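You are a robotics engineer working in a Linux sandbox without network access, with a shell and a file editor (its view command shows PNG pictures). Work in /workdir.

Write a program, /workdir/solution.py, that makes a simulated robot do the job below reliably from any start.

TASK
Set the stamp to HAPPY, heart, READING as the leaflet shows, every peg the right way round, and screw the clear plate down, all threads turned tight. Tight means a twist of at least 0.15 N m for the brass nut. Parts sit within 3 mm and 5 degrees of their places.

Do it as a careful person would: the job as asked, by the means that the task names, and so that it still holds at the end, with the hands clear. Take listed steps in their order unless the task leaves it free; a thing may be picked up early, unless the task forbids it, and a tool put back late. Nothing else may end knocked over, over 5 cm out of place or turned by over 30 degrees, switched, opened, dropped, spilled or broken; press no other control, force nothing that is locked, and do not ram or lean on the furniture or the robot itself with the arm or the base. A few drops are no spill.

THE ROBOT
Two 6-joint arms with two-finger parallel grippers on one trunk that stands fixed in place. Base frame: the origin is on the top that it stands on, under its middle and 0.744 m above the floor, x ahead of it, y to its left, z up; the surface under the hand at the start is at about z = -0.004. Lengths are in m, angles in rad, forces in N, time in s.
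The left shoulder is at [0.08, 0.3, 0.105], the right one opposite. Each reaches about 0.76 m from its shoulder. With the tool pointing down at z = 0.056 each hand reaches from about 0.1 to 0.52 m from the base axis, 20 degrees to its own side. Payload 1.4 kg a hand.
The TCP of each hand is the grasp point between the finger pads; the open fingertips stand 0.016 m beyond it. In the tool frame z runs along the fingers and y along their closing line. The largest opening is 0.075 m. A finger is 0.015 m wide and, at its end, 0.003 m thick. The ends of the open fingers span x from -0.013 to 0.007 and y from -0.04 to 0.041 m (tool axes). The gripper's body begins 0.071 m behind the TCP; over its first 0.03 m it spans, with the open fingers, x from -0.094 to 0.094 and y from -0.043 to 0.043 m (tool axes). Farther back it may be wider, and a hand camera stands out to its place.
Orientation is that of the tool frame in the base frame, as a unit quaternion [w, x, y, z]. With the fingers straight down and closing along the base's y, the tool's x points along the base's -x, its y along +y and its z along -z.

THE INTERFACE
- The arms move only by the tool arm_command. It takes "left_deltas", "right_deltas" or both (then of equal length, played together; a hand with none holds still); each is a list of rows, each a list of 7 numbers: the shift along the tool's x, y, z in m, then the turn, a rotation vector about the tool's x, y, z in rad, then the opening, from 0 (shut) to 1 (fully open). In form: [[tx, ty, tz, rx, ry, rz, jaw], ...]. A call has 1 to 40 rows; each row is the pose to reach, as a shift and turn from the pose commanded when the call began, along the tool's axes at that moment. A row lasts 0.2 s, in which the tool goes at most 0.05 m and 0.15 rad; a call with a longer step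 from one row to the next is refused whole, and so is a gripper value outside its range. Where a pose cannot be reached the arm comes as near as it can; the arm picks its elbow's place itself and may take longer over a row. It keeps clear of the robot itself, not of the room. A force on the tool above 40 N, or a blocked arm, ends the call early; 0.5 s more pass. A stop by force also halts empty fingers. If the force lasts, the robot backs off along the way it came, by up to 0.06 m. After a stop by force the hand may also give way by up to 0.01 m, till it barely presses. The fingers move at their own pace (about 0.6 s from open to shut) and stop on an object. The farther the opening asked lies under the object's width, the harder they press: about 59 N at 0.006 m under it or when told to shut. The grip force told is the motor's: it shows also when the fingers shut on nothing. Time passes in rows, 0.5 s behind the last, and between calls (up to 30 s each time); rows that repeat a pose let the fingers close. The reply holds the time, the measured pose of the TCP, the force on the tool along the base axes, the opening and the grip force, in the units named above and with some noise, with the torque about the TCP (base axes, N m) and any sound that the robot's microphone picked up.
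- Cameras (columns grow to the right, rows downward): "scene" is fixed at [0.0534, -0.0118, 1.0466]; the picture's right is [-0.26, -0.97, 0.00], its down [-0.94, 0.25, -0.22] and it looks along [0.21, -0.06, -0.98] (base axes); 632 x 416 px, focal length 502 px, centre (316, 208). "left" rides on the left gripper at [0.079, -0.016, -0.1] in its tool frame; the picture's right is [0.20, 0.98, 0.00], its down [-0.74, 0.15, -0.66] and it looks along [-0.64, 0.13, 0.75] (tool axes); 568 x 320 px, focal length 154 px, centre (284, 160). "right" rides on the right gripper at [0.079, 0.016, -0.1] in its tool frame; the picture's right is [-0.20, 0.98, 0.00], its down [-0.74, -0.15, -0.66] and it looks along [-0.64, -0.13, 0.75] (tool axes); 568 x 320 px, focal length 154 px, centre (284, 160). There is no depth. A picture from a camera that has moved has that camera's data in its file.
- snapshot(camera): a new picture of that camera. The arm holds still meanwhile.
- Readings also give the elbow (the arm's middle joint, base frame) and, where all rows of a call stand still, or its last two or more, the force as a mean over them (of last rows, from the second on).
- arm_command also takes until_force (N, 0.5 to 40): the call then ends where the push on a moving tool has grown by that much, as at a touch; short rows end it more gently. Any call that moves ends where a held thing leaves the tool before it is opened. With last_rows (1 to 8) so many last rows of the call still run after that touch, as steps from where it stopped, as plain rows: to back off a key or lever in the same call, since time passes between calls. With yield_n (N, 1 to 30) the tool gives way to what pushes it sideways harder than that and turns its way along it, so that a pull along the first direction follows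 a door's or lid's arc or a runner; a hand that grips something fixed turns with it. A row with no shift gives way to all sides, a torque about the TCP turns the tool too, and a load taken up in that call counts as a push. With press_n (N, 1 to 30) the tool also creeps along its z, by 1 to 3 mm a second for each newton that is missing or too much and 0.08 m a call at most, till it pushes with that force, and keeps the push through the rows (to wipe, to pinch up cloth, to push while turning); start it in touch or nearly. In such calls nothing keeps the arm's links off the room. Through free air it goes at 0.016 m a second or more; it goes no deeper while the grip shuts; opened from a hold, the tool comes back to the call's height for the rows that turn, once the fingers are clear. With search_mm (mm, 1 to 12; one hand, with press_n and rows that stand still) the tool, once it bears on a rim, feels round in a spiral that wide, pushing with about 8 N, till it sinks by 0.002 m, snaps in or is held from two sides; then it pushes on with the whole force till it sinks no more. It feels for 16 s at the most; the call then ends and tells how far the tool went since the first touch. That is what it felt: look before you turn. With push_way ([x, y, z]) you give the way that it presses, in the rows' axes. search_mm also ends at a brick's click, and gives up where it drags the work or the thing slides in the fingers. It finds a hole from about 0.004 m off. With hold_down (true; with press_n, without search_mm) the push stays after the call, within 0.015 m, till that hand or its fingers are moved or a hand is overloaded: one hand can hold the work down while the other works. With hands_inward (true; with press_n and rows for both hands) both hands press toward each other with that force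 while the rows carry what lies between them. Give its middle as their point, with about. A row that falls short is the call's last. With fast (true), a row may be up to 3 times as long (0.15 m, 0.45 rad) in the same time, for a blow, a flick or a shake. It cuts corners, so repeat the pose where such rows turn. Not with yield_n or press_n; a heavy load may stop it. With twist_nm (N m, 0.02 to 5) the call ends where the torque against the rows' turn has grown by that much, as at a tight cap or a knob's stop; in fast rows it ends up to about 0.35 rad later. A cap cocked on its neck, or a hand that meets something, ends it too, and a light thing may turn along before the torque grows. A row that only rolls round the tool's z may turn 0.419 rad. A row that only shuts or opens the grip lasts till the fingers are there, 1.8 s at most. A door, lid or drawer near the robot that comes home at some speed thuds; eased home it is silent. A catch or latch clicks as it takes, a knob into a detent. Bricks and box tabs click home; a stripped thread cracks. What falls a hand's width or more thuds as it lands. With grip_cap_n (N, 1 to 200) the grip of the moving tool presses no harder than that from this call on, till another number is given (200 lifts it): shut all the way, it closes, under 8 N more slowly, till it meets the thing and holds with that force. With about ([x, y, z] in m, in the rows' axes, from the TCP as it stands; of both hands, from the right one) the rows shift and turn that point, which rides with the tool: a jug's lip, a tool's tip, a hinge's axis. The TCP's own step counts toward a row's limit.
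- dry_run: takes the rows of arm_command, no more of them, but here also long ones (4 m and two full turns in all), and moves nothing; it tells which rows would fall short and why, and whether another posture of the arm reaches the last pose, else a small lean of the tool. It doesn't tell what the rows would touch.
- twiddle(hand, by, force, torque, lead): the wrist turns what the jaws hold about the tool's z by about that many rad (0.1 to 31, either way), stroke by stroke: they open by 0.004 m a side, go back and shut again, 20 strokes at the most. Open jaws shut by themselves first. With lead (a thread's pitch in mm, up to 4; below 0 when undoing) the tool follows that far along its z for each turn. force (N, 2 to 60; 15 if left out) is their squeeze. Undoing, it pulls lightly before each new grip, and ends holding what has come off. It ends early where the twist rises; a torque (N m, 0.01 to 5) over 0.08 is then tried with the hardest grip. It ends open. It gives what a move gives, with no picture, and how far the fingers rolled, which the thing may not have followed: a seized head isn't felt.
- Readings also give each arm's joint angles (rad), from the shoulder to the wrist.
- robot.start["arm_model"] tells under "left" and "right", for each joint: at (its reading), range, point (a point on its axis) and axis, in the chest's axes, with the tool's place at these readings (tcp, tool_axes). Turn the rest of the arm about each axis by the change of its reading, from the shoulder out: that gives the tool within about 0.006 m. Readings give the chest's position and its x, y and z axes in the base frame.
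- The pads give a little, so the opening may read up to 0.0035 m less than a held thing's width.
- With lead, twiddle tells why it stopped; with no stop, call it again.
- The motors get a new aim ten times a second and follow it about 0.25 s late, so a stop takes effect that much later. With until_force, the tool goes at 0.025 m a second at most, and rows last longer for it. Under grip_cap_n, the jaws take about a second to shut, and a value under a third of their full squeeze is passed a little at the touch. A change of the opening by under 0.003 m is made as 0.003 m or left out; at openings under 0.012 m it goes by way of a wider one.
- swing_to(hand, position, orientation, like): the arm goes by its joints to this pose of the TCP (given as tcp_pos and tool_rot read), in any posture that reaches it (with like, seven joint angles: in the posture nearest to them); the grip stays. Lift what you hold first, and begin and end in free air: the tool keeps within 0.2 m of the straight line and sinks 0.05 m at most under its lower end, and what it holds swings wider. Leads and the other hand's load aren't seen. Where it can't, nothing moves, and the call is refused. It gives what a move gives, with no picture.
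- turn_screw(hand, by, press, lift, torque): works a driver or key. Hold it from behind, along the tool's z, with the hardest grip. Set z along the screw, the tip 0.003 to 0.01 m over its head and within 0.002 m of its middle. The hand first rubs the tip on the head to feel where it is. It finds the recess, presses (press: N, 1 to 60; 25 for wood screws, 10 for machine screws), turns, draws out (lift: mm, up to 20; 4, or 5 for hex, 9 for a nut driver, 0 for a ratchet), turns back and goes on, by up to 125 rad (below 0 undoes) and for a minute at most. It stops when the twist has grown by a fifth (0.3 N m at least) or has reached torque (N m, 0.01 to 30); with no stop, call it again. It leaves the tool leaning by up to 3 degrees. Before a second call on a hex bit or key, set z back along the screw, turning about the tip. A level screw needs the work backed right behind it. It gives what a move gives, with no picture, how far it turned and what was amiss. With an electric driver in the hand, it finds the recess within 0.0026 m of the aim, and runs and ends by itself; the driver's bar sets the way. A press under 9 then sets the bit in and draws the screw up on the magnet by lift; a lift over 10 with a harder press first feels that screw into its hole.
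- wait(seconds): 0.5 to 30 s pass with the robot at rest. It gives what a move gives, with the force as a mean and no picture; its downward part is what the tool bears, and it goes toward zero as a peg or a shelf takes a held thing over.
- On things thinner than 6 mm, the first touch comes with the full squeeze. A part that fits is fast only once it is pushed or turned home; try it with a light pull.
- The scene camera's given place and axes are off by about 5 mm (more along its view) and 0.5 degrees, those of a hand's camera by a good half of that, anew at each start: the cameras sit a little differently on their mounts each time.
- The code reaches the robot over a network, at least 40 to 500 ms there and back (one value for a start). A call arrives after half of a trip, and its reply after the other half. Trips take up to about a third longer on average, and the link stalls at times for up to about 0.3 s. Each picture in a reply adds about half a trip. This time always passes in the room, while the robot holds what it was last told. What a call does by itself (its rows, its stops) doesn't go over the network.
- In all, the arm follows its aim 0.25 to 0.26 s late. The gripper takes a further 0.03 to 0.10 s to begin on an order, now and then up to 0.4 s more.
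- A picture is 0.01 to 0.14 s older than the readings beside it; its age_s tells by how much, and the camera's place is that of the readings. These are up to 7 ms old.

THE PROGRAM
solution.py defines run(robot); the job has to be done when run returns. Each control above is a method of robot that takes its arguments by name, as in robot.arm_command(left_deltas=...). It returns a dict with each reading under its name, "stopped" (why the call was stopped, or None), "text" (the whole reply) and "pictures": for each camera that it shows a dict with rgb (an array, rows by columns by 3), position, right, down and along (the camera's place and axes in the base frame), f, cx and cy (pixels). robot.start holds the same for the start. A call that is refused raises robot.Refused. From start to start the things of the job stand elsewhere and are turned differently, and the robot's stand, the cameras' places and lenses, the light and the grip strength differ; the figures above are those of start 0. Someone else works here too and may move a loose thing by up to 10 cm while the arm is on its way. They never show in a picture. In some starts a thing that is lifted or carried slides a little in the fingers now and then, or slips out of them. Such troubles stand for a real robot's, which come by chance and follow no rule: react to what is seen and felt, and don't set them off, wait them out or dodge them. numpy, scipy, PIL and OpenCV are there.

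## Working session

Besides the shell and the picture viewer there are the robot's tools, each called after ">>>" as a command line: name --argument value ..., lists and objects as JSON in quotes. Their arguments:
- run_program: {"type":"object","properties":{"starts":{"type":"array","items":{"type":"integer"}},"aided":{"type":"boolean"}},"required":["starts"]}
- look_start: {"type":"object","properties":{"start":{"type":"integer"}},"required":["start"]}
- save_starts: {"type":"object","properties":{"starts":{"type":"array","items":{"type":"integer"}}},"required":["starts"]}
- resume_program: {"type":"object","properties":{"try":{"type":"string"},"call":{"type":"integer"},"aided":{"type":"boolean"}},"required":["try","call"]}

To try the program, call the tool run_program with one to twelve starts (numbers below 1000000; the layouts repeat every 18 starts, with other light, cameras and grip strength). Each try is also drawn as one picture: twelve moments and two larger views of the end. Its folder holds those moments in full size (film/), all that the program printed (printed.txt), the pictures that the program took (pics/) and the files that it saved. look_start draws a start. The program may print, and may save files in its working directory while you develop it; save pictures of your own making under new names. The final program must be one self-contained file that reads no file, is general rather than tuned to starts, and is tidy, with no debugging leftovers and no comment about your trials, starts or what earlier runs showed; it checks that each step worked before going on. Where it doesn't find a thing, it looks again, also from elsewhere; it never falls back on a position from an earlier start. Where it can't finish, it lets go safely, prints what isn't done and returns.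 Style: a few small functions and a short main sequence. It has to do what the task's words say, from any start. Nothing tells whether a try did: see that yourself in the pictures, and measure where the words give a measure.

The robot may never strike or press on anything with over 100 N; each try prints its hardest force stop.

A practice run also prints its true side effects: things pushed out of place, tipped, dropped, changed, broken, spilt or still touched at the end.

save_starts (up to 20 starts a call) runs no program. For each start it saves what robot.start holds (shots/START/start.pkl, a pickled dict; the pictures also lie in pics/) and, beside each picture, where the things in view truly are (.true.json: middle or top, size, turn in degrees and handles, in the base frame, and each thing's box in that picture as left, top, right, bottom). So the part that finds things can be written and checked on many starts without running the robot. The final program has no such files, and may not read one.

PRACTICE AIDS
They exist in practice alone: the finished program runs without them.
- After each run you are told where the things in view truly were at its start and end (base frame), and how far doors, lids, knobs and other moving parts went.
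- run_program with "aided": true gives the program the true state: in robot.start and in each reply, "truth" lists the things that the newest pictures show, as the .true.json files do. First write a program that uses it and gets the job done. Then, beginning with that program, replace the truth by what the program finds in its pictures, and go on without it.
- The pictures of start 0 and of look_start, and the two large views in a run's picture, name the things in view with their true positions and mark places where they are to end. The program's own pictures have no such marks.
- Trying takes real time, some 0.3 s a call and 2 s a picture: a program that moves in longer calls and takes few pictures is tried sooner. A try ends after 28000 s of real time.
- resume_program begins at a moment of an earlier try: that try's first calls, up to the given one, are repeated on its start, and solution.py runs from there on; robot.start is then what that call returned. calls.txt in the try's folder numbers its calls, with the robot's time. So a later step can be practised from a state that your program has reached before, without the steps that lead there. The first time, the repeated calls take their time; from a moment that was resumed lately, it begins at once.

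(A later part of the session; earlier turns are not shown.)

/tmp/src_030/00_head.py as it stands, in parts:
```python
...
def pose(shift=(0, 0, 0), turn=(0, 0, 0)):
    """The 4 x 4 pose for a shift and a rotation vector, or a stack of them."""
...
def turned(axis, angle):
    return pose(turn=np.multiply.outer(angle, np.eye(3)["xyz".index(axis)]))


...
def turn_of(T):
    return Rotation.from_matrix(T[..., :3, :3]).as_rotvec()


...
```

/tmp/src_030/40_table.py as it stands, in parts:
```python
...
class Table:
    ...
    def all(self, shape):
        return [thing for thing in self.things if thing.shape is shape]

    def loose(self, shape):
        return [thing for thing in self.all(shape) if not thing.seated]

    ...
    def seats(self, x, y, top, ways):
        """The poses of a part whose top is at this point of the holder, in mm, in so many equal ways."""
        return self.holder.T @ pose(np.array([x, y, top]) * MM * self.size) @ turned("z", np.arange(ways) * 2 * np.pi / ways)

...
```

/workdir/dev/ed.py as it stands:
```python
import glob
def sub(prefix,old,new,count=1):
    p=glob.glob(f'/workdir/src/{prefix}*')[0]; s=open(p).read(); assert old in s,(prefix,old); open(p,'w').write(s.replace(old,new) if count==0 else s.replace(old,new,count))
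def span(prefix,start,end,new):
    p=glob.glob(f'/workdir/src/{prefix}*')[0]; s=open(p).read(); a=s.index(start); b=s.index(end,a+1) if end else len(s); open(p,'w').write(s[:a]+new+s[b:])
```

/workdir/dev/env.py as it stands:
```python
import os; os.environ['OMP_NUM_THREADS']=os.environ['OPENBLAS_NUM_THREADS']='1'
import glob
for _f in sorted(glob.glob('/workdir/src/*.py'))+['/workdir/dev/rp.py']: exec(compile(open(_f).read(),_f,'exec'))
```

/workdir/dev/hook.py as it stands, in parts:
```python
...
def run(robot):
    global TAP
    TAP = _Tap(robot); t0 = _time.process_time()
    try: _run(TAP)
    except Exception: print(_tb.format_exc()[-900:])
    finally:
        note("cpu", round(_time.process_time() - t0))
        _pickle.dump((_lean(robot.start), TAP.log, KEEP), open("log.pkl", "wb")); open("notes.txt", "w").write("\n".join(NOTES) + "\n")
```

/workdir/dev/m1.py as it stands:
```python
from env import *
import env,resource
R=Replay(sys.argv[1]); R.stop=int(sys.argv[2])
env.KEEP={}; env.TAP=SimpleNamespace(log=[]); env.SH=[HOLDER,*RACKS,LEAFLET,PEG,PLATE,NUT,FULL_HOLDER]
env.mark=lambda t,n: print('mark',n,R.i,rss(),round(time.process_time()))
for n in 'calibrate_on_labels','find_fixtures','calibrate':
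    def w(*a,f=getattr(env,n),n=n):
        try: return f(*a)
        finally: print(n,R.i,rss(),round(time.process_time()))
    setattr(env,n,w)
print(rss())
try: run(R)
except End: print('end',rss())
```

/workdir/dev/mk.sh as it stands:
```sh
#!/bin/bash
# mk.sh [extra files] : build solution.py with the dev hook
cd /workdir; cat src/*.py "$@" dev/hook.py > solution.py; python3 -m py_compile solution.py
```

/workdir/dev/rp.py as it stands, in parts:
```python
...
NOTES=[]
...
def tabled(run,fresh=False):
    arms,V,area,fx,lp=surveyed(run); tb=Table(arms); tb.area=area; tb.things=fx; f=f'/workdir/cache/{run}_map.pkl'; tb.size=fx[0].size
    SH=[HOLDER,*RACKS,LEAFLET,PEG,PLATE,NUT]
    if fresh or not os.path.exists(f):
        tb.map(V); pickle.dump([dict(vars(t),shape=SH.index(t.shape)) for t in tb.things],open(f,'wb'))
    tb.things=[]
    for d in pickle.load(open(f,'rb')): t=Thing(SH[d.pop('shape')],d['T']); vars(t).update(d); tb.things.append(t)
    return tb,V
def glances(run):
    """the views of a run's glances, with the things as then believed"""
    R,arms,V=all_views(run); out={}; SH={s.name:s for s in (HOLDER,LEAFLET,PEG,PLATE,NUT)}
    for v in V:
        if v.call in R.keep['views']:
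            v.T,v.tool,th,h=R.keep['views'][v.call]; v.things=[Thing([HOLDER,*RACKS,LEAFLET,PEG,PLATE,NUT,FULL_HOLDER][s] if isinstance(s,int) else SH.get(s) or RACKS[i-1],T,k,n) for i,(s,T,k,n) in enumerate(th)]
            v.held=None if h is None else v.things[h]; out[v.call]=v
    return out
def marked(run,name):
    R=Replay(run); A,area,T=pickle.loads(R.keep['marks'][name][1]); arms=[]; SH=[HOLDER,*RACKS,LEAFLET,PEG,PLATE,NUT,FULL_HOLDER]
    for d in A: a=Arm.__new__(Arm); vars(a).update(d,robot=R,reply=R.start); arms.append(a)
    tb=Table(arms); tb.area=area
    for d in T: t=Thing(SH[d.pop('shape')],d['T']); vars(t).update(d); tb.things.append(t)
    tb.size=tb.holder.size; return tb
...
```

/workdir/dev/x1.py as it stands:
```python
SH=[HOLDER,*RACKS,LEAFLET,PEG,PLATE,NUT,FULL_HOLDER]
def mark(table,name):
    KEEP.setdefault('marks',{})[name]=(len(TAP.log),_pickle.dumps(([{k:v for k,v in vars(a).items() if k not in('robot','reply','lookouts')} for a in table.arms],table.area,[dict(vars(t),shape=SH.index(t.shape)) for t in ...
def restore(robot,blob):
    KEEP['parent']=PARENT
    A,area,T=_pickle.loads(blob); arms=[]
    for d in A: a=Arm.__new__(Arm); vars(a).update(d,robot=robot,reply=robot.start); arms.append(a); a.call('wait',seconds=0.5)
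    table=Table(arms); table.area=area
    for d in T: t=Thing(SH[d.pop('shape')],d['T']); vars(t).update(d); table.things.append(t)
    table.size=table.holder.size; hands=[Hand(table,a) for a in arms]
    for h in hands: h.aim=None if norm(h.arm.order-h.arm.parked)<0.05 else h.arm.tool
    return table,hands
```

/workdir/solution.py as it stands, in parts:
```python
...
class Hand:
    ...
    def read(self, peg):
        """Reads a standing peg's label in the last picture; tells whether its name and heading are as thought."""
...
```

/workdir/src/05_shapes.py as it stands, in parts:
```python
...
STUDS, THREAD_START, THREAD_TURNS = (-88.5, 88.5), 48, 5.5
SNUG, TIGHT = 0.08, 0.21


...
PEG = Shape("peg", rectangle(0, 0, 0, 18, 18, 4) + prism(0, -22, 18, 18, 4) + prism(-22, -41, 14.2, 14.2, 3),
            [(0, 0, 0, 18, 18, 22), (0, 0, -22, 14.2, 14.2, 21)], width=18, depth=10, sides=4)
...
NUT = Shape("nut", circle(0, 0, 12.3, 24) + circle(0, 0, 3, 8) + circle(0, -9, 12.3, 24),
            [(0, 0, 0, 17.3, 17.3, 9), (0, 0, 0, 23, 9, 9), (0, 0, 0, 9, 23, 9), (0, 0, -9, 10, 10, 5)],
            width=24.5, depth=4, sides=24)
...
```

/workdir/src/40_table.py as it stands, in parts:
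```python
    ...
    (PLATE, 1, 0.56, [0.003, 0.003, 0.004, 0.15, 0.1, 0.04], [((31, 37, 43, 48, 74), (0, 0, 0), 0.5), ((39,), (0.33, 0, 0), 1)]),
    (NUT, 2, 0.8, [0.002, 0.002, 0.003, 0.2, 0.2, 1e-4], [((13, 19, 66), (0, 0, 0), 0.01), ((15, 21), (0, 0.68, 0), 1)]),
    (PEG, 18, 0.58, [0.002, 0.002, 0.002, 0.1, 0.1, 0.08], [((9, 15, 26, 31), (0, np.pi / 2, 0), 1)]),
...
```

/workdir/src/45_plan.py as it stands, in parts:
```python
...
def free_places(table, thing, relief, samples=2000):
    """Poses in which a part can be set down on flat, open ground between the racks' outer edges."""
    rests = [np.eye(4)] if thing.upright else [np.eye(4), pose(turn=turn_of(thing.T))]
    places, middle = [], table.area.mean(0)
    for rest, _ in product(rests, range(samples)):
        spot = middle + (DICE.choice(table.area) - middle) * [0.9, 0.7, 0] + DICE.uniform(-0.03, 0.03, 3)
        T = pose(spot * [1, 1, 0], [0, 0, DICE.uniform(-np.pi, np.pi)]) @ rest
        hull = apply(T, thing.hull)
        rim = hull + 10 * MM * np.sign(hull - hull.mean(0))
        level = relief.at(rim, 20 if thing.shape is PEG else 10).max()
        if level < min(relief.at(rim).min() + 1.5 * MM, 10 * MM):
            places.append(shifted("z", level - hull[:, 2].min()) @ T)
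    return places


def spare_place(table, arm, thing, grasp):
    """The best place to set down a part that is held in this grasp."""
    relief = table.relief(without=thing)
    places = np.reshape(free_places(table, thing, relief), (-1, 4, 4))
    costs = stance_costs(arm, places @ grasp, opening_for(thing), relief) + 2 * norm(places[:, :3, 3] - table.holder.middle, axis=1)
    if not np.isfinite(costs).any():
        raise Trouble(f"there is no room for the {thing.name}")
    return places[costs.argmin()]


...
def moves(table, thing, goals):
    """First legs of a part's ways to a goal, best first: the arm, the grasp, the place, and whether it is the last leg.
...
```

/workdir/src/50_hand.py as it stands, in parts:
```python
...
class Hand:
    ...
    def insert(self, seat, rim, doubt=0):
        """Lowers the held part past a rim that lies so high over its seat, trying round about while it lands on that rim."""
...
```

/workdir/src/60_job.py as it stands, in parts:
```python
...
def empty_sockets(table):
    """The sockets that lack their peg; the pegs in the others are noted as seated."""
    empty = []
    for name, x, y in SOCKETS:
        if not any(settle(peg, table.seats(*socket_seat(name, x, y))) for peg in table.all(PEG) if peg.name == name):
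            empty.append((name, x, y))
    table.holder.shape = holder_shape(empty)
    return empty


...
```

```bash
cd /workdir/dev && cat > /tmp/e.py <<'E'
import sys; sys.path.insert(0,'/workdir/dev')
from ed import *
sub('45','[np.eye(4), pose(turn=turn_of(thing.T))]','[np.eye(4), lying(thing)]')
sub('45','def spare_place','''def lying(part):
    """How a part that is not upright would rest on flat ground."""
    rests = turned("y", np.pi / 2 if part.shape is PEG else NUT_LEAN) @ turned("z", np.linspace(0, 2 * np.pi, part.shape.sides + 1))
    return max(rests, key=lambda rest: rest[2, :3] @ part.T[2, :3])


def spare_place''')
sub('05','SNUG, TIGHT = 0.08, 0.21','SNUG, TIGHT = 0.08, 0.21\nNUT_LEAN = 0.68')
sub('40','(0, 0.68, 0)','(0, NUT_LEAN, 0)')
sub('60','''    empty = []
''','''    empty = []
    for peg in table.all(PEG):
        peg.seated = False
''')
sub('50','SH.index(t.shape)','shape_no(t.shape)')
E
python3 /tmp/e.py; sed -i 's/,FULL_HOLDER\]/]\ndef shape_no(s): return SH.index(s) if s in SH else 0/; s/shape=SH.index(t.shape)/shape=shape_no(t.shape)/' x1.py; sed -i 's/FULL_HOLDER/holder_shape([])/g' rp.py m1.py; head -3 x1.py | cut -c1-100
cat > f9.py <<'E'
from env import *
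for run,name,sel in ('030_start71','survey1','nut'),('030_start63','survey0','G'),('030_start61','survey0','N'),('030_start68','survey0','P'):
    tb=marked(run,name); t=tb.loose(NUT)[0] if sel=='nut' else next(p for p in tb.all(PEG) if p.name==sel and not p.upright)
    for i in range(4):
        try: arm,g,T,last=next(moves(tb,t,tb.seats(88.5,0,48,24) if sel=='nut' else []))
        except StopIteration: print('XXX'); break
        print(NOTES[-1],(t.T@g)[:3,2].round(2),T[:3,3].round(3),T[2,2].round(2)); t.T=T
        if last: break
E
python3 f9.py
```

```text
SH=[HOLDER,*RACKS,LEAFLET,PEG,PLATE,NUT]
def shape_no(s): return SH.index(s) if s in SH else 0
def mark(table,name):
plan nut right cost 0.44 2.32 tilt -55.0 False [ 0.28  0.06 -0.96] [0.283 0.077 0.013] 0.78
plan nut left cost 0.29 0.58 tilt -12.0 True [-0.11 -0.44 -0.89] [ 0.335 -0.051  0.064] 1.0
plan G right cost 0.33 3.14 tilt 75.0 False [-0.03  0.26 -0.96] [ 0.285 -0.081  0.008] 0.0
plan G right cost 0.54 1.18 tilt 45.0 True [ 0.7   0.07 -0.71] [ 0.303 -0.097  0.039] 1.0
plan N right cost 0.16 2.79 tilt -90.0 False [ 0.02 -0.01 -1.  ] [ 0.181 -0.072  0.008] 0.0
plan N left cost 0.54 1.3 tilt 45.0 True [ 0.1  -0.7  -0.71] [0.239 0.047 0.041] 1.0
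plan P right cost 0.16 2.81 tilt -90.0 False [ 0.01 -0.01 -1.  ] [ 0.365 -0.037  0.009] 0.0
plan P right cost 0.54 1.17 tilt 45.0 True [-0.2   0.68 -0.71] [0.335 0.083 0.045] 1.0
```

```bash
cd /workdir && sed -i 's/note("cpu", round(_time.process_time() - t0))/note("cpu", round(_time.process_time() - t0), "rss", __import__("resource").getrusage(0).ru_maxrss \/\/ 1024)/' dev/hook.py && dev/mk.sh dev/x1.py && cat > dev/lint.py <<'E'
# undefined global names and unused definitions
import ast,sys,builtins,symtable,re
src=open(sys.argv[1]).read(); top=symtable.symtable(src,'s','exec'); known={s.get_name() for s in top.get_symbols() if s.is_assigned() or s.is_imported() or s.is_namespace()}|set(dir(builtins))|{'TAP'}
def walk(t):
    for s in t.get_symbols():
        if s.is_global() and s.get_name() not in known: print('undefined',s.get_name(),'in',t.get_name())
        if t.get_type()=='function' and s.is_local() and not s.is_referenced() and not s.get_name().startswith(('_','.')) and not any(s.get_name() in c.get_identifiers() for c in t.get_children()): print('unused local',s.get_name(),'in',t.get_name())
    for c in t.get_children(): walk(c)
walk(top)
for n in {n.name for n in ast.walk(ast.parse(src)) if isinstance(n,(ast.FunctionDef,ast.ClassDef))}|{s.get_name() for s in top.get_symbols() if s.is_assigned() or s.is_imported()}:
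    if len(re.findall(r'\b'+n+r'\b',src))<2: print('unused',n)
E
python3 dev/lint.py solution.py; cat src/60_job.py | sed -n 22,62p
```

```text
unused local count in rectangle
unused local top in prism
unused local empty in holder_shape
unused local corners in wires
unused local count in wires
unused local z in hand_parts
unused local thick in hand_parts
unused local start in __init__
unused local point in levers
unused local side in label_surround
unused local flat in upright_labels
unused local pixels in sight_slopes
unused local free in adjust
unused local slopes in adjust
unused local first in find
unused local points in best_views
unused local points in hole_darkness
unused local reach in calibrate
unused local shape in all
unused local without in relief
unused local targets in film
unused local count in film
unused local left in hunch
unused local right in hunch
unused local before in hunch
unused local lifted in route
unused local robot in run
undefined PARENT in restore
unused cdist
unused restore
unused PEG_LENGTH
unused MAT_TOP
unused __getattr__
        hand.put(place)
    raise Trouble(f"no grasp on the {part.name} would do")


def settle(part, seats):
    """Whether a part was seen in one of these seats; if so, it is noted as seated there."""
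    for seat in seats:
        distance, angle = gap(part.T, seat)
        if distance < 3 * MM and angle < 0.08:
            part.T, part.seated = seat, True
            return True


def socket_seat(name, x, y):
    return x, y, 22, 1 + (name in SAME_UPSIDE_DOWN)


def empty_sockets(table):
    """The sockets that lack their peg; the pegs in the others are noted as seated."""
    empty = []
    for peg in table.all(PEG):
        peg.seated = False
    for name, x, y in SOCKETS:
        if not any(settle(peg, table.seats(*socket_seat(name, x, y))) for peg in table.all(PEG) if peg.name == name):
            empty.append((name, x, y))
    table.holder.shape = holder_shape(empty)
    return empty


def stand_up(table, hands, peg):
    hand, place = fetch(table, hands, peg)
    hand.put(place)
    hand.read(peg)


def set_peg(table, hands, peg, socket):
    hand, seat = fetch(table, hands, peg, socket_seat(*socket))
    hand.insert(seat, 21 * MM * table.size)
    hand.release(roam=False)
    if not hand.read(peg):
        raise Trouble("a peg was misread")
```

>>> run_program --starts '[73,77,78,79,80,81,82,83,86,89]'

```text
start 73: the program ran to its end; ended at 3019 s after 1271 calls; force stops 0; side effects: none; picture: runs/031_start73/film.png
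truly, at the start (base frame, m): stamp holder middle [0.286, 0.042, 0.025], turned 180.0 degrees; letter a peg middle [0.347, 0.283, 0.02], turned -89.0 degrees; letter a peg middle [0.348, 0.244, 0.02], turned -89.0 degrees; letter d peg middle [0.304, 0.282, 0.02], turned -89.0 degrees; letter e peg middle [0.336, 0.145, 0.002], turned 113.0 degrees; letter g peg middle [0.306, 0.204, 0.02], turned -89.0 degrees; letter h peg middle [0.261, 0.281, 0.02], turned -89.0 degrees; letter i peg middle [0.181, 0.207, 0.014], turned -88.0 degrees; letter n peg middle [0.385, -0.131, 0.014], turned -76.0 degrees; letter p peg middle [0.381, -0.298, 0.02], turned -77.0 degrees; letter p peg middle [0.318, -0.178, 0.02], turned -88.0 degrees; letter r peg middle [0.319, -0.217, 0.02], turned -88.0 degrees; letter y peg middle [0.24, -0.255, 0.02], turned -125.0 degrees; heart peg middle [0.224, -0.212, 0.02], turned 25.0 degrees; press plate middle [0.418, 0.31, 0.014], turned -95.0 degrees; brass nut middle [0.238, -0.352, 0.006], turned -119.0 degrees
truly, at the end (base frame, m): stamp holder middle [0.288, 0.04, 0.025], turned -180.0 degrees; letter a peg middle [0.307, 0.058, 0.016], turned -180.0 degrees; letter a peg middle [0.317, 0.023, 0.016], turned -180.0 degrees; letter d peg middle [0.288, 0.058, 0.016], turned 180.0 degrees; letter e peg middle [0.327, 0.058, 0.016], turned -180.0 degrees; letter g peg middle [0.229, 0.057, 0.015], turned -180.0 degrees; letter h peg middle [0.337, 0.023, 0.016], turned -179.0 degrees; letter i peg middle [0.268, 0.058, 0.016], turned 0.0 degrees; letter n peg middle [0.248, 0.058, 0.015], turned 180.0 degrees; letter p peg middle [0.298, 0.023, 0.016], turned -180.0 degrees; letter p peg middle [0.278, 0.023, 0.016], turned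 180.0 degrees; letter r peg middle [0.347, 0.059, 0.016], turned 180.0 degrees; letter y peg middle [0.259, 0.023, 0.016], turned -180.0 degrees; heart peg middle [0.239, 0.022, 0.016], turned -180.0 degrees; press plate middle [0.287, 0.04, 0.051], turned 0.0 degrees; brass nut middle [0.372, 0.041, 0.049], turned -167.0 degrees
Setback: the right arm was stopped: stopped in row 8 (right hand): the held thing left the tool; the commanded pose is now the measured one.
Setback: the nut is no longer where it was.
Setback: the right arm was stopped: stopped in row 6 (right hand): the held thing left the tool; the commanded pose is now the measured one.
The stamp is set and screwed down.

start 77: the program ran to its end; ended at 2604 s after 1294 calls; force stops 0; side effects: none; picture: runs/031_start77/film.png
truly, at the start (base frame, m): stamp holder middle [0.291, -0.028, 0.022], turned -172.0 degrees; letter a peg middle [0.323, 0.229, 0.017], turned -83.0 degrees; letter a peg middle [0.328, 0.192, 0.017], turned -83.0 degrees; letter d peg middle [0.282, 0.224, 0.017], turned -83.0 degrees; letter e peg middle [0.291, 0.089, 0.011], turned -123.0 degrees; letter g peg middle [0.291, 0.149, 0.017], turned -83.0 degrees; letter h peg middle [0.142, 0.197, 0.011], turned -93.0 degrees; letter i peg middle [0.251, 0.093, 0.011], turned -80.0 degrees; letter n peg middle [0.402, -0.206, 0.017], turned 16.0 degrees; letter p peg middle [0.386, -0.312, 0.017], turned -82.0 degrees; letter p peg middle [0.334, -0.244, 0.017], turned -82.0 degrees; letter r peg middle [0.339, -0.281, 0.017], turned -82.0 degrees; letter y peg middle [0.22, -0.178, 0.011], turned 115.0 degrees; heart peg middle [0.236, -0.282, 0.017], turned 56.0 degrees; press plate middle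 [0.277, 0.3, 0.023], turned 7.0 degrees; brass nut middle [0.266, -0.378, 0.004], turned -136.0 degrees
truly, at the end (base frame, m): stamp holder middle [0.291, -0.025, 0.022], turned -172.0 degrees; letter a peg middle [0.307, -0.005, 0.013], turned -172.0 degrees; letter a peg middle [0.322, -0.038, 0.013], turned -172.0 degrees; letter d peg middle [0.289, -0.008, 0.013], turned -171.0 degrees; letter e peg middle [0.327, -0.003, 0.013], turned -172.0 degrees; letter g peg middle [0.233, -0.017, 0.013], turned -171.0 degrees; letter h peg middle [0.34, -0.035, 0.013], turned -172.0 degrees; letter i peg middle [0.27, -0.011, 0.013], turned 9.0 degrees; letter n peg middle [0.252, -0.014, 0.013], turned 9.0 degrees; letter p peg middle [0.303, -0.04, 0.013], turned -171.0 degrees; letter p peg middle [0.285, -0.043, 0.013], turned -171.0 degrees; letter r peg middle [0.345, 0.0, 0.013], turned -171.0 degrees; letter y peg middle [0.266, -0.046, 0.013], turned -171.0 degrees; heart peg middle [0.247, -0.049, 0.013], turned -172.0 degrees; press plate middle [0.291, -0.025, 0.047], turned -172.0 degrees; brass nut middle [0.372, -0.013, 0.052], turned 38.0 degrees
Setback: the right arm was stopped: stopped in row 9 (right hand): the held thing left the tool; the commanded pose is now the measured one.
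Setback: a nut was not found.
Setback: a nut was not found.
Setback: a nut was not found.
Setback: a nut was not found.
Setback: a nut was not found.
Setback: a nut was not found.
Setback: a nut was not found.
Setback: a nut was not found.
Not done: screwing the nuts down.

start 78: the program ran to its end; ended at 3334 s after 1417 calls; force stops 0; side effects: none; picture: runs/031_start78/film.png
truly, at the start (base frame, m): stamp holder middle [0.394, -0.293, 0.026], turned 160.0 degrees; letter a peg middle [0.368, -0.035, 0.02], turned -79.0 degrees; letter a peg middle [0.376, -0.075, 0.02], turned -79.0 degrees; letter d peg middle [0.324, -0.044, 0.02], turned -79.0 degrees; letter e peg middle [0.36, -0.194, 0.002], turned 72.0 degrees; letter g peg middle [0.34, -0.124, 0.02], turned -79.0 degrees; letter h peg middle [0.236, -0.037, 0.02], turned 48.0 degrees; letter i peg middle [0.289, -0.093, 0.02], turned -79.0 degrees; letter n peg middle [0.447, -0.427, 0.002], turned 103.0 degrees; letter p peg middle [0.486, -0.571, 0.02], turned -75.0 degrees; letter p peg middle [0.422, -0.503, 0.02], turned -75.0 degrees; letter r peg middle [0.432, -0.543, 0.02], turned -75.0 degrees; letter y peg middle [0.344, -0.572, 0.02], turned -99.0 degrees; heart peg middle [0.289, -0.587, 0.002], turned 172.0 degrees; press plate middle [0.313, 0.038, 0.027], turned 11.0 degrees; brass nut middle [0.538, -0.515, 0.006], turned -122.0 degrees
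truly, at the end (base frame, m): stamp holder middle [0.392, -0.295, 0.026], turned 161.0 degrees; letter a peg middle [0.415, -0.322, 0.016], turned 161.0 degrees; letter a peg middle [0.418, -0.284, 0.016], turned 159.0 degrees; letter d peg middle [0.399, -0.277, 0.016], turned 161.0 degrees; letter e peg middle [0.437, -0.291, 0.016], turned 161.0 degrees; letter g peg middle [0.341, -0.257, 0.016], turned 161.0 degrees; letter h peg middle [0.434, -0.328, 0.016], turned -19.0 degrees; letter i peg middle [0.38, -0.27, 0.016], turned 161.0 degrees; letter n peg middle [0.36, -0.264, 0.016], turned -19.0 degrees; letter p peg middle [0.396, -0.315, 0.016], turned 161.0 degrees; letter r peg middle [0.456, -0.298, 0.016], turned 161.0 degrees; letter y peg middle [0.358, -0.302, 0.016], turned 161.0 degrees; heart peg middle [0.339, -0.295, 0.016], turned 162.0 degrees; press plate middle [0.393, -0.295, 0.053], turned -19.0 degrees; brass nut middle [0.31, -0.266, 0.051], turned 1.0 degrees; brass nut middle [0.475, -0.323, 0.051], turned 137.0 degrees
Setback: the fingers did not close on the nut.
The stamp is set and screwed down.

start 79: the program ran to its end; ended at 3014 s after 1355 calls; force stops 0; side effects: none; picture: runs/031_start79/film.png
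truly, at the start (base frame, m): stamp holder middle [0.341, -0.043, 0.024], turned 12.0 degrees; letter a peg middle [0.321, 0.231, 0.019], turned -84.0 degrees; letter a peg middle [0.325, 0.193, 0.019], turned -84.0 degrees; letter d peg middle [0.279, 0.226, 0.019], turned -84.0 degrees; letter e peg middle [0.332, 0.075, 0.001], turned -81.0 degrees; letter g peg middle [0.287, 0.149, 0.019], turned -84.0 degrees; letter h peg middle [0.127, 0.186, 0.001], turned 177.0 degrees; letter i peg middle [0.267, 0.102, 0.013], turned -65.0 degrees; letter n peg middle [0.417, -0.152, 0.001], turned -108.0 degrees; letter p peg middle [0.449, -0.278, 0.019], turned 63.0 degrees; letter p peg middle [0.341, -0.236, 0.019], turned -80.0 degrees; letter r peg middle [0.321, -0.176, 0.013], turned -125.0 degrees; heart peg middle [0.27, -0.316, 0.019], turned -26.0 degrees; press plate middle [0.275, 0.305, 0.024], turned 6.0 degrees; brass nut middle [0.25, -0.415, 0.002], turned -164.0 degrees; brass nut middle [0.32, -0.411, 0.005], turned 96.0 degrees
truly, at the end (base frame, m): stamp holder middle [0.333, -0.049, 0.024], turned 15.0 degrees; letter a peg middle [0.319, -0.071, 0.015], turned 15.0 degrees; letter a peg middle [0.3, -0.04, 0.015], turned 15.0 degrees; letter d peg middle [0.337, -0.066, 0.015], turned 14.0 degrees; letter e peg middle [0.299, -0.076, 0.015], turned 15.0 degrees; letter g peg middle [0.394, -0.051, 0.015], turned 14.0 degrees; letter h peg middle [0.281, -0.044, 0.015], turned -166.0 degrees; letter i peg middle [0.356, -0.061, 0.015], turned -165.0 degrees; letter n peg middle [0.375, -0.057, 0.015], turned -166.0 degrees; letter p peg middle [0.338, -0.03, 0.015], turned 15.0 degrees; letter p peg middle [0.319, -0.035, 0.015], turned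 15.0 degrees; letter r peg middle [0.28, -0.081, 0.015], turned 15.0 degrees; letter y peg middle [0.357, -0.025, 0.015], turned 15.0 degrees; heart peg middle [0.375, -0.02, 0.015], turned 15.0 degrees; press plate middle [0.333, -0.049, 0.049], turned -165.0 degrees; brass nut middle [0.414, -0.028, 0.047], turned 97.0 degrees
Setback: the holder is no longer where it was.
The stamp is set and screwed down.

start 80: the program ran to its end; ended at 2884 s after 1307 calls; force stops 0; side effects: none; picture: runs/031_start80/film.png
truly, at the start (base frame, m): stamp holder middle [0.386, 0.05, 0.024], turned -177.0 degrees; letter a peg middle [0.45, 0.249, 0.019], turned -107.0 degrees; letter a peg middle [0.438, 0.21, 0.019], turned -107.0 degrees; letter d peg middle [0.407, 0.262, 0.019], turned -107.0 degrees; letter e peg middle [0.396, 0.223, 0.019], turned -107.0 degrees; letter g peg middle [0.396, 0.118, 0.0], turned 71.0 degrees; letter h peg middle [0.291, 0.291, 0.019], turned -54.0 degrees; letter i peg middle [0.292, 0.247, 0.019], turned -114.0 degrees; letter n peg middle [0.394, -0.189, 0.019], turned -145.0 degrees; letter p peg middle [0.331, -0.281, 0.019], turned -107.0 degrees; letter p peg middle [0.312, -0.191, 0.019], turned -107.0 degrees; letter r peg middle [0.3, -0.23, 0.019], turned -107.0 degrees; letter y peg middle [0.212, -0.072, 0.013], turned 75.0 degrees; heart peg middle [0.215, -0.204, 0.019], turned 118.0 degrees; press plate middle [0.492, 0.35, 0.024], turned -39.0 degrees; brass nut middle [0.327, -0.341, 0.005], turned -10.0 degrees
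truly, at the end (base frame, m): stamp holder middle [0.387, 0.047, 0.024], turned -176.0 degrees; letter a peg middle [0.419, 0.031, 0.015], turned -176.0 degrees; letter g peg middle [0.326, 0.06, 0.015], turned -176.0 degrees; letter h peg middle [0.439, 0.032, 0.015], turned 4.0 degrees; letter n peg middle [0.346, 0.062, 0.015], turned -175.0 degrees; letter p peg middle [0.399, 0.03, 0.015], turned -176.0 degrees; letter p peg middle [0.378, 0.028, 0.015], turned -175.0 degrees; letter y peg middle [0.359, 0.027, 0.015], turned -177.0 degrees; heart peg middle [0.339, 0.025, 0.015], turned -176.0 degrees; press plate middle [0.387, 0.047, 0.051], turned 4.0 degrees; brass nut middle [0.474, 0.053, 0.049], turned -113.0 degrees; brass nut middle [0.301, 0.041, 0.049], turned -123.0 degrees; tea towel middle [0.214, -0.584, 0.009], its own corners [[0.091, -0.598, -0.007], [0.188, -0.571, -0.007], [0.276, -0.662, -0.007], [0.211, -0.478, -0.008]], 24% lying open; yellow t-shirt middle [0.443, 0.598, 0.023], its own corners (two of the hem, then the upper outer ends) [[0.429, 0.52, -0.007], [0.437, 0.592, -0.007], [0.55, 0.624, -0.007], [0.356, 0.562, -0.007]], the middle of its top edge [0.484, 0.675, -0.003], 20% lying open; letter s peg middle [0.29, -0.269, 0.019], turned -107.0 degrees; letter board middle [0.293, -0.275, 0.0], turned -107.0 degrees
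Setback: the nut is no longer where it was.
Setback: the fingers did not close on the nut.
Setback: the fingers did not close on the nut.
The stamp is set and screwed down.

start 81: the program ran to its end; ended at 3612 s after 1701 calls; force stops 0; side effects: none; picture: runs/031_start81/film.png
truly, at the start (base frame, m): stamp holder middle [0.332, 0.012, 0.025], turned 15.0 degrees; letter a peg middle [0.411, 0.238, 0.02], turned -97.0 degrees; letter a peg middle [0.407, 0.201, 0.02], turned -97.0 degrees; letter d peg middle [0.37, 0.243, 0.02], turned -97.0 degrees; letter e peg middle [0.366, 0.206, 0.02], turned -97.0 degrees; letter g peg middle [0.351, 0.093, 0.003], turned -170.0 degrees; letter h peg middle [0.285, 0.243, 0.02], turned -2.0 degrees; letter i peg middle [0.232, 0.246, 0.014], turned -3.0 degrees; letter n peg middle [0.347, -0.218, 0.02], turned -97.0 degrees; letter p peg middle [0.338, -0.291, 0.02], turned -97.0 degrees; letter p peg middle [0.307, -0.213, 0.02], turned -97.0 degrees; letter r peg middle [0.302, -0.25, 0.02], turned -97.0 degrees; letter y peg middle [0.226, -0.152, 0.014], turned 12.0 degrees; heart peg middle [0.125, -0.231, 0.014], turned 43.0 degrees; press plate middle [0.453, 0.36, 0.019], turned -165.0 degrees; brass nut middle [0.296, -0.323, 0.007], turned -82.0 degrees
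truly, at the end (base frame, m): stamp holder middle [0.335, 0.011, 0.025], turned 17.0 degrees; letter a peg middle [0.322, -0.011, 0.016], turned 17.0 degrees; letter a peg middle [0.303, 0.018, 0.016], turned 16.0 degrees; letter d peg middle [0.34, -0.005, 0.016], turned 17.0 degrees; letter g peg middle [0.393, 0.011, 0.016], turned 17.0 degrees; letter i peg middle [0.357, 0.0, 0.016], turned -163.0 degrees; letter n peg middle [0.375, 0.006, 0.016], turned -163.0 degrees; letter p peg middle [0.321, 0.024, 0.016], turned 17.0 degrees; letter p peg middle [0.339, 0.03, 0.016], turned 17.0 degrees; letter y peg middle [0.357, 0.035, 0.016], turned 17.0 degrees; heart peg middle [0.374, 0.041, 0.016], turned 17.0 degrees; press plate middle [0.334, 0.011, 0.049], turned -163.0 degrees; brass nut middle [0.411, 0.034, 0.048], turned -134.0 degrees; tea towel middle [0.257, -0.622, 0.012], its own corners [[0.136, -0.649, -0.004], [0.23, -0.612, -0.004], [0.327, -0.693, -0.004], [0.243, -0.517, -0.004]], 24% lying open; yellow t-shirt middle [0.358, 0.578, 0.027], its own corners (two of the hem, then the upper outer ends) [[0.353, 0.499, -0.004], [0.354, 0.572, -0.004], [0.462, 0.615, -0.004], [0.275, 0.533, -0.004]], the middle of its top edge [0.391, 0.658, 0.0], 20% lying open; letter s peg middle [0.296, -0.286, 0.02], turned -97.0 degrees
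Setback: the fingers did not close on the plate.
Setback: the fingers did not close on the plate.
Setback: the fingers did not close on the plate.
Setback: the fingers did not close on the plate.
Setback: the fingers did not close on the plate.
The stamp is set and screwed down.

start 82: the program ran to its end; ended at 2548 s after 1083 calls; force stops 0; side effects: none; picture: runs/031_start82/film.png
truly, at the start (base frame, m): stamp holder middle [0.282, -0.124, 0.025], turned 38.0 degrees; letter a peg middle [0.406, 0.156, 0.02], turned -96.0 degrees; letter a peg middle [0.402, 0.114, 0.02], turned -96.0 degrees; letter d peg middle [0.36, 0.161, 0.02], turned -96.0 degrees; letter e peg middle [0.356, 0.119, 0.02], turned -96.0 degrees; letter g peg middle [0.352, 0.077, 0.02], turned -96.0 degrees; letter h peg middle [0.314, 0.165, 0.02], turned -96.0 degrees; letter n peg middle [0.442, -0.346, 0.02], turned -116.0 degrees; letter p peg middle [0.361, -0.478, 0.02], turned 0.0 degrees; letter p peg middle [0.316, -0.282, 0.02], turned -96.0 degrees; letter r peg middle [0.312, -0.324, 0.02], turned -96.0 degrees; letter y peg middle [0.234, -0.313, 0.02], turned -91.0 degrees; heart peg middle [0.226, -0.365, 0.02], turned -83.0 degrees; press plate middle [0.374, 0.245, 0.026], turned -6.0 degrees; brass nut middle [0.417, -0.455, 0.005], turned -92.0 degrees; brass nut middle [0.413, -0.385, 0.005], turned -149.0 degrees
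truly, at the end (base frame, m): stamp holder middle [0.279, -0.125, 0.025], turned 40.0 degrees; letter a peg middle [0.242, -0.131, 0.016], turned 40.0 degrees; letter a peg middle [0.275, -0.153, 0.016], turned 40.0 degrees; letter d peg middle [0.291, -0.14, 0.016], turned 40.0 degrees; letter e peg middle [0.259, -0.167, 0.016], turned 40.0 degrees; letter g peg middle [0.339, -0.099, 0.016], turned 40.0 degrees; letter h peg middle [0.227, -0.145, 0.016], turned 40.0 degrees; letter i peg middle [0.307, -0.126, 0.016], turned -140.0 degrees; letter n peg middle [0.323, -0.113, 0.016], turned -141.0 degrees; letter p peg middle [0.275, -0.104, 0.016], turned 40.0 degrees; letter p peg middle [0.259, -0.117, 0.016], turned 40.0 degrees; letter r peg middle [0.243, -0.18, 0.016], turned 40.0 degrees; letter y peg middle [0.291, -0.091, 0.016], turned 40.0 degrees; heart peg middle [0.307, -0.077, 0.016], turned 40.0 degrees; press plate middle [0.279, -0.125, 0.054], turned 40.0 degrees; brass nut middle [0.348, -0.066, 0.051], turned -131.0 degrees
The stamp is set and screwed down.

start 83: the program ran to its end; ended at 3085 s after 1406 calls; force stops 0; side effects: none; picture: runs/031_start83/film.png
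truly, at the start (base frame, m): stamp holder middle [0.371, 0.048, 0.025], turned -1.0 degrees; letter a peg middle [0.434, 0.303, 0.02], turned -97.0 degrees; letter a peg middle [0.43, 0.265, 0.02], turned -97.0 degrees; letter d peg middle [0.392, 0.309, 0.02], turned -97.0 degrees; letter e peg middle [0.387, 0.27, 0.02], turned -97.0 degrees; letter g peg middle [0.486, 0.283, 0.02], turned 119.0 degrees; letter h peg middle [0.296, 0.301, 0.02], turned -82.0 degrees; letter i peg middle [0.312, 0.346, 0.02], turned -171.0 degrees; letter n peg middle [0.323, -0.064, 0.002], turned -105.0 degrees; letter p peg middle [0.318, -0.271, 0.02], turned 78.0 degrees; letter p peg middle [0.322, -0.154, 0.02], turned -103.0 degrees; letter r peg middle [0.313, -0.192, 0.02], turned -103.0 degrees; letter y peg middle [0.231, -0.137, 0.02], turned -168.0 degrees; heart peg middle [0.234, -0.176, 0.02], turned -149.0 degrees; press plate middle [0.482, 0.435, 0.016], turned -11.0 degrees; brass nut middle [0.199, -0.234, 0.006], turned -22.0 degrees
truly, at the end (base frame, m): stamp holder middle [0.38, 0.048, 0.025], turned 5.0 degrees; letter a peg middle [0.35, 0.063, 0.016], turned 5.0 degrees; letter a peg middle [0.362, 0.029, 0.016], turned 5.0 degrees; letter d peg middle [0.381, 0.031, 0.016], turned 5.0 degrees; letter e peg middle [0.342, 0.028, 0.016], turned 5.0 degrees; letter g peg middle [0.44, 0.036, 0.016], turned 5.0 degrees; letter h peg middle [0.33, 0.062, 0.016], turned 5.0 degrees; letter i peg middle [0.401, 0.033, 0.016], turned -175.0 degrees; letter n peg middle [0.42, 0.034, 0.016], turned -176.0 degrees; letter p peg middle [0.388, 0.067, 0.016], turned 5.0 degrees; letter p peg middle [0.369, 0.065, 0.016], turned 5.0 degrees; letter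 r peg middle [0.323, 0.026, 0.016], turned 4.0 degrees; letter y peg middle [0.408, 0.068, 0.016], turned 5.0 degrees; heart peg middle [0.427, 0.07, 0.016], turned 5.0 degrees; press plate middle [0.38, 0.048, 0.051], turned 5.0 degrees; brass nut middle [0.296, 0.042, 0.049], turned 18.0 degrees
Setback: the G slid too far in the fingers.
The stamp is set and screwed down.

start 86: the program ran to its end; ended at 2273 s after 905 calls; force stops 0; side effects: none; picture: runs/031_start86/film.png
truly, at the start (base frame, m): stamp holder middle [0.245, 0.055, 0.032], turned 108.0 degrees; letter a peg middle [0.331, 0.329, 0.027], turned -93.0 degrees; letter a peg middle [0.329, 0.286, 0.027], turned -93.0 degrees; letter d peg middle [0.284, 0.332, 0.027], turned -93.0 degrees; letter e peg middle [0.377, 0.217, 0.027], turned -96.0 degrees; letter g peg middle [0.279, 0.246, 0.027], turned -93.0 degrees; letter h peg middle [0.236, 0.334, 0.027], turned -93.0 degrees; letter i peg middle [0.189, 0.333, 0.027], turned -2.0 degrees; letter n peg middle [0.313, -0.128, 0.027], turned -95.0 degrees; letter p peg middle [0.383, -0.269, 0.027], turned 60.0 degrees; letter p peg middle [0.335, -0.065, 0.007], turned -50.0 degrees; letter r peg middle [0.262, -0.167, 0.027], turned -95.0 degrees; letter y peg middle [0.215, -0.163, 0.027], turned -95.0 degrees; heart peg middle [0.211, -0.206, 0.027], turned -95.0 degrees; press plate middle [0.271, 0.426, 0.033], turned -17.0 degrees; brass nut middle [0.281, -0.286, 0.012], turned -5.0 degrees
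truly, at the end (base frame, m): stamp holder middle [0.242, 0.057, 0.032], turned 109.0 degrees; letter a peg middle [0.233, 0.02, 0.022], turned 109.0 degrees; letter e peg middle [0.274, 0.021, 0.022], turned 108.0 degrees; letter g peg middle [0.24, 0.124, 0.022], turned 109.0 degrees; letter h peg middle [0.241, -0.001, 0.022], turned 110.0 degrees; letter p peg middle [0.227, 0.04, 0.022], turned 108.0 degrees; letter p peg middle [0.22, 0.06, 0.022], turned 108.0 degrees; letter r peg middle [0.281, 0.001, 0.022], turned 108.0 degrees; letter y peg middle [0.213, 0.081, 0.022], turned 109.0 degrees; heart peg middle [0.206, 0.101, 0.022], turned 108.0 degrees; press plate middle [0.241, 0.056, 0.061], turned -71.0 degrees; brass nut middle [0.271, -0.031, 0.059], turned 16.0 degrees; brass nut middle [0.212, 0.144, 0.059], turned 33.0 degrees; tea towel middle [0.238, -0.535, 0.015], its own corners [[0.12, -0.571, -0.002], [0.211, -0.527, -0.001], [0.313, -0.601, -0.002], [0.217, -0.431, -0.002]], 24% lying open; yellow t-shirt middle [0.258, 0.669, 0.029], its own corners (two of the hem, then the upper outer ends) [[0.258, 0.59, -0.001], [0.253, 0.662, -0.001], [0.359, 0.713, -0.001], [0.178, 0.618, -0.001]], the middle of its top edge [0.285, 0.751, 0.003], 20% lying open; letter board middle [0.289, 0.337, 0.007], turned -93.0 degrees
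The stamp is set and screwed down.

start 89: the program ran to its end; ended at 3496 s after 1553 calls; force stops 0; side effects: none; picture: runs/031_start89/film.png
truly, at the start (base frame, m): stamp holder middle [0.361, 0.027, 0.027], turned -101.0 degrees; letter a peg middle [0.339, 0.32, 0.022], turned -93.0 degrees; letter a peg middle [0.337, 0.283, 0.022], turned -93.0 degrees; letter d peg middle [0.298, 0.322, 0.022], turned -93.0 degrees; letter e peg middle [0.296, 0.285, 0.022], turned -93.0 degrees; letter g peg middle [0.294, 0.247, 0.022], turned -93.0 degrees; letter h peg middle [0.201, 0.33, 0.022], turned 122.0 degrees; letter i peg middle [0.219, 0.285, 0.022], turned 79.0 degrees; letter n peg middle [0.453, -0.093, 0.022], turned 22.0 degrees; letter p peg middle [0.419, -0.258, 0.022], turned -4.0 degrees; letter p peg middle [0.377, -0.132, 0.022], turned -83.0 degrees; letter r peg middle [0.382, -0.169, 0.022], turned -83.0 degrees; letter y peg middle [0.279, -0.14, 0.022], turned -88.0 degrees; heart peg middle [0.25, -0.222, 0.017], turned 42.0 degrees; press plate middle [0.334, 0.435, 0.025], turned 31.0 degrees; brass nut middle [0.511, -0.169, 0.006], turned -158.0 degrees
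truly, at the end (base frame, m): stamp holder middle [0.361, 0.026, 0.027], turned -100.0 degrees; letter a peg middle [0.348, 0.047, 0.018], turned -101.0 degrees; letter a peg middle [0.382, 0.05, 0.018], turned -101.0 degrees; letter d peg middle [0.344, 0.029, 0.018], turned -100.0 degrees; letter e peg middle [0.351, 0.066, 0.018], turned -100.0 degrees; letter g peg middle [0.335, -0.025, 0.036], turned -99.0 degrees; letter h peg middle [0.386, 0.069, 0.018], turned 80.0 degrees; letter i peg middle [0.341, 0.011, 0.018], turned -101.0 degrees; letter n peg middle [0.337, -0.008, 0.018], turned 80.0 degrees; letter p peg middle [0.379, 0.032, 0.018], turned -100.0 degrees; letter p peg middle [0.376, 0.014, 0.018], turned -100.0 degrees; letter r peg middle [0.355, 0.084, 0.018], turned -100.0 degrees; letter y peg middle [0.372, -0.004, 0.018], turned -100.0 degrees; heart peg middle [0.369, -0.024, 0.018], turned -100.0 degrees; press plate middle [0.333, 0.435, 0.025], turned 31.0 degrees; brass nut middle [0.511, -0.169, 0.006], turned -158.0 degrees
Setback: the G does not stand as it should.
Setback: no peg with the G was found within reach.
Setback: no peg with the G was found within reach.
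Setback: no peg with the G was found within reach.
Setback: no peg with the G was found within reach.
Setback: no peg with the G was found within reach.
Setback: no peg with the G was found within reach.
Setback: no peg with the G was found within reach.
Setback: no peg with the G was found within reach.
Not done: setting the pegs, putting the plate on, screwing the nuts down.
```

```bash
cd /workdir && ls && wc -l src/*.py && ls runs | tail -25 && df -h /workdir | tail -1 && free -m
```

```text
__pycache__
cache
dev
mont.py
pics
runs
shots
solution.py
src
start0
up.py
v
   82 src/00_head.py
  156 src/05_shapes.py
  228 src/10_arm.py
   88 src/20_view.py
  173 src/25_labels.py
  106 src/30_fit.py
  138 src/35_search.py
  205 src/40_table.py
  145 src/45_plan.py
  238 src/50_hand.py
  168 src/60_job.py
 1727 total
029_start49
029_start50
029_start51
029_start52
029_start53
030_start54
030_start56
030_start57
030_start58
030_start61
030_start63
030_start67
030_start68
030_start69
030_start71
031_start73
031_start77
031_start78
031_start79
031_start80
031_start81
031_start82
031_start83
031_start86
031_start89
/dev/vda        252G  5.9G   76G   8% /
               total        used        free      shared  buff/cache   available
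Mem:            3984         372        3611          13         249        3611
Swap:              0           0           0
```

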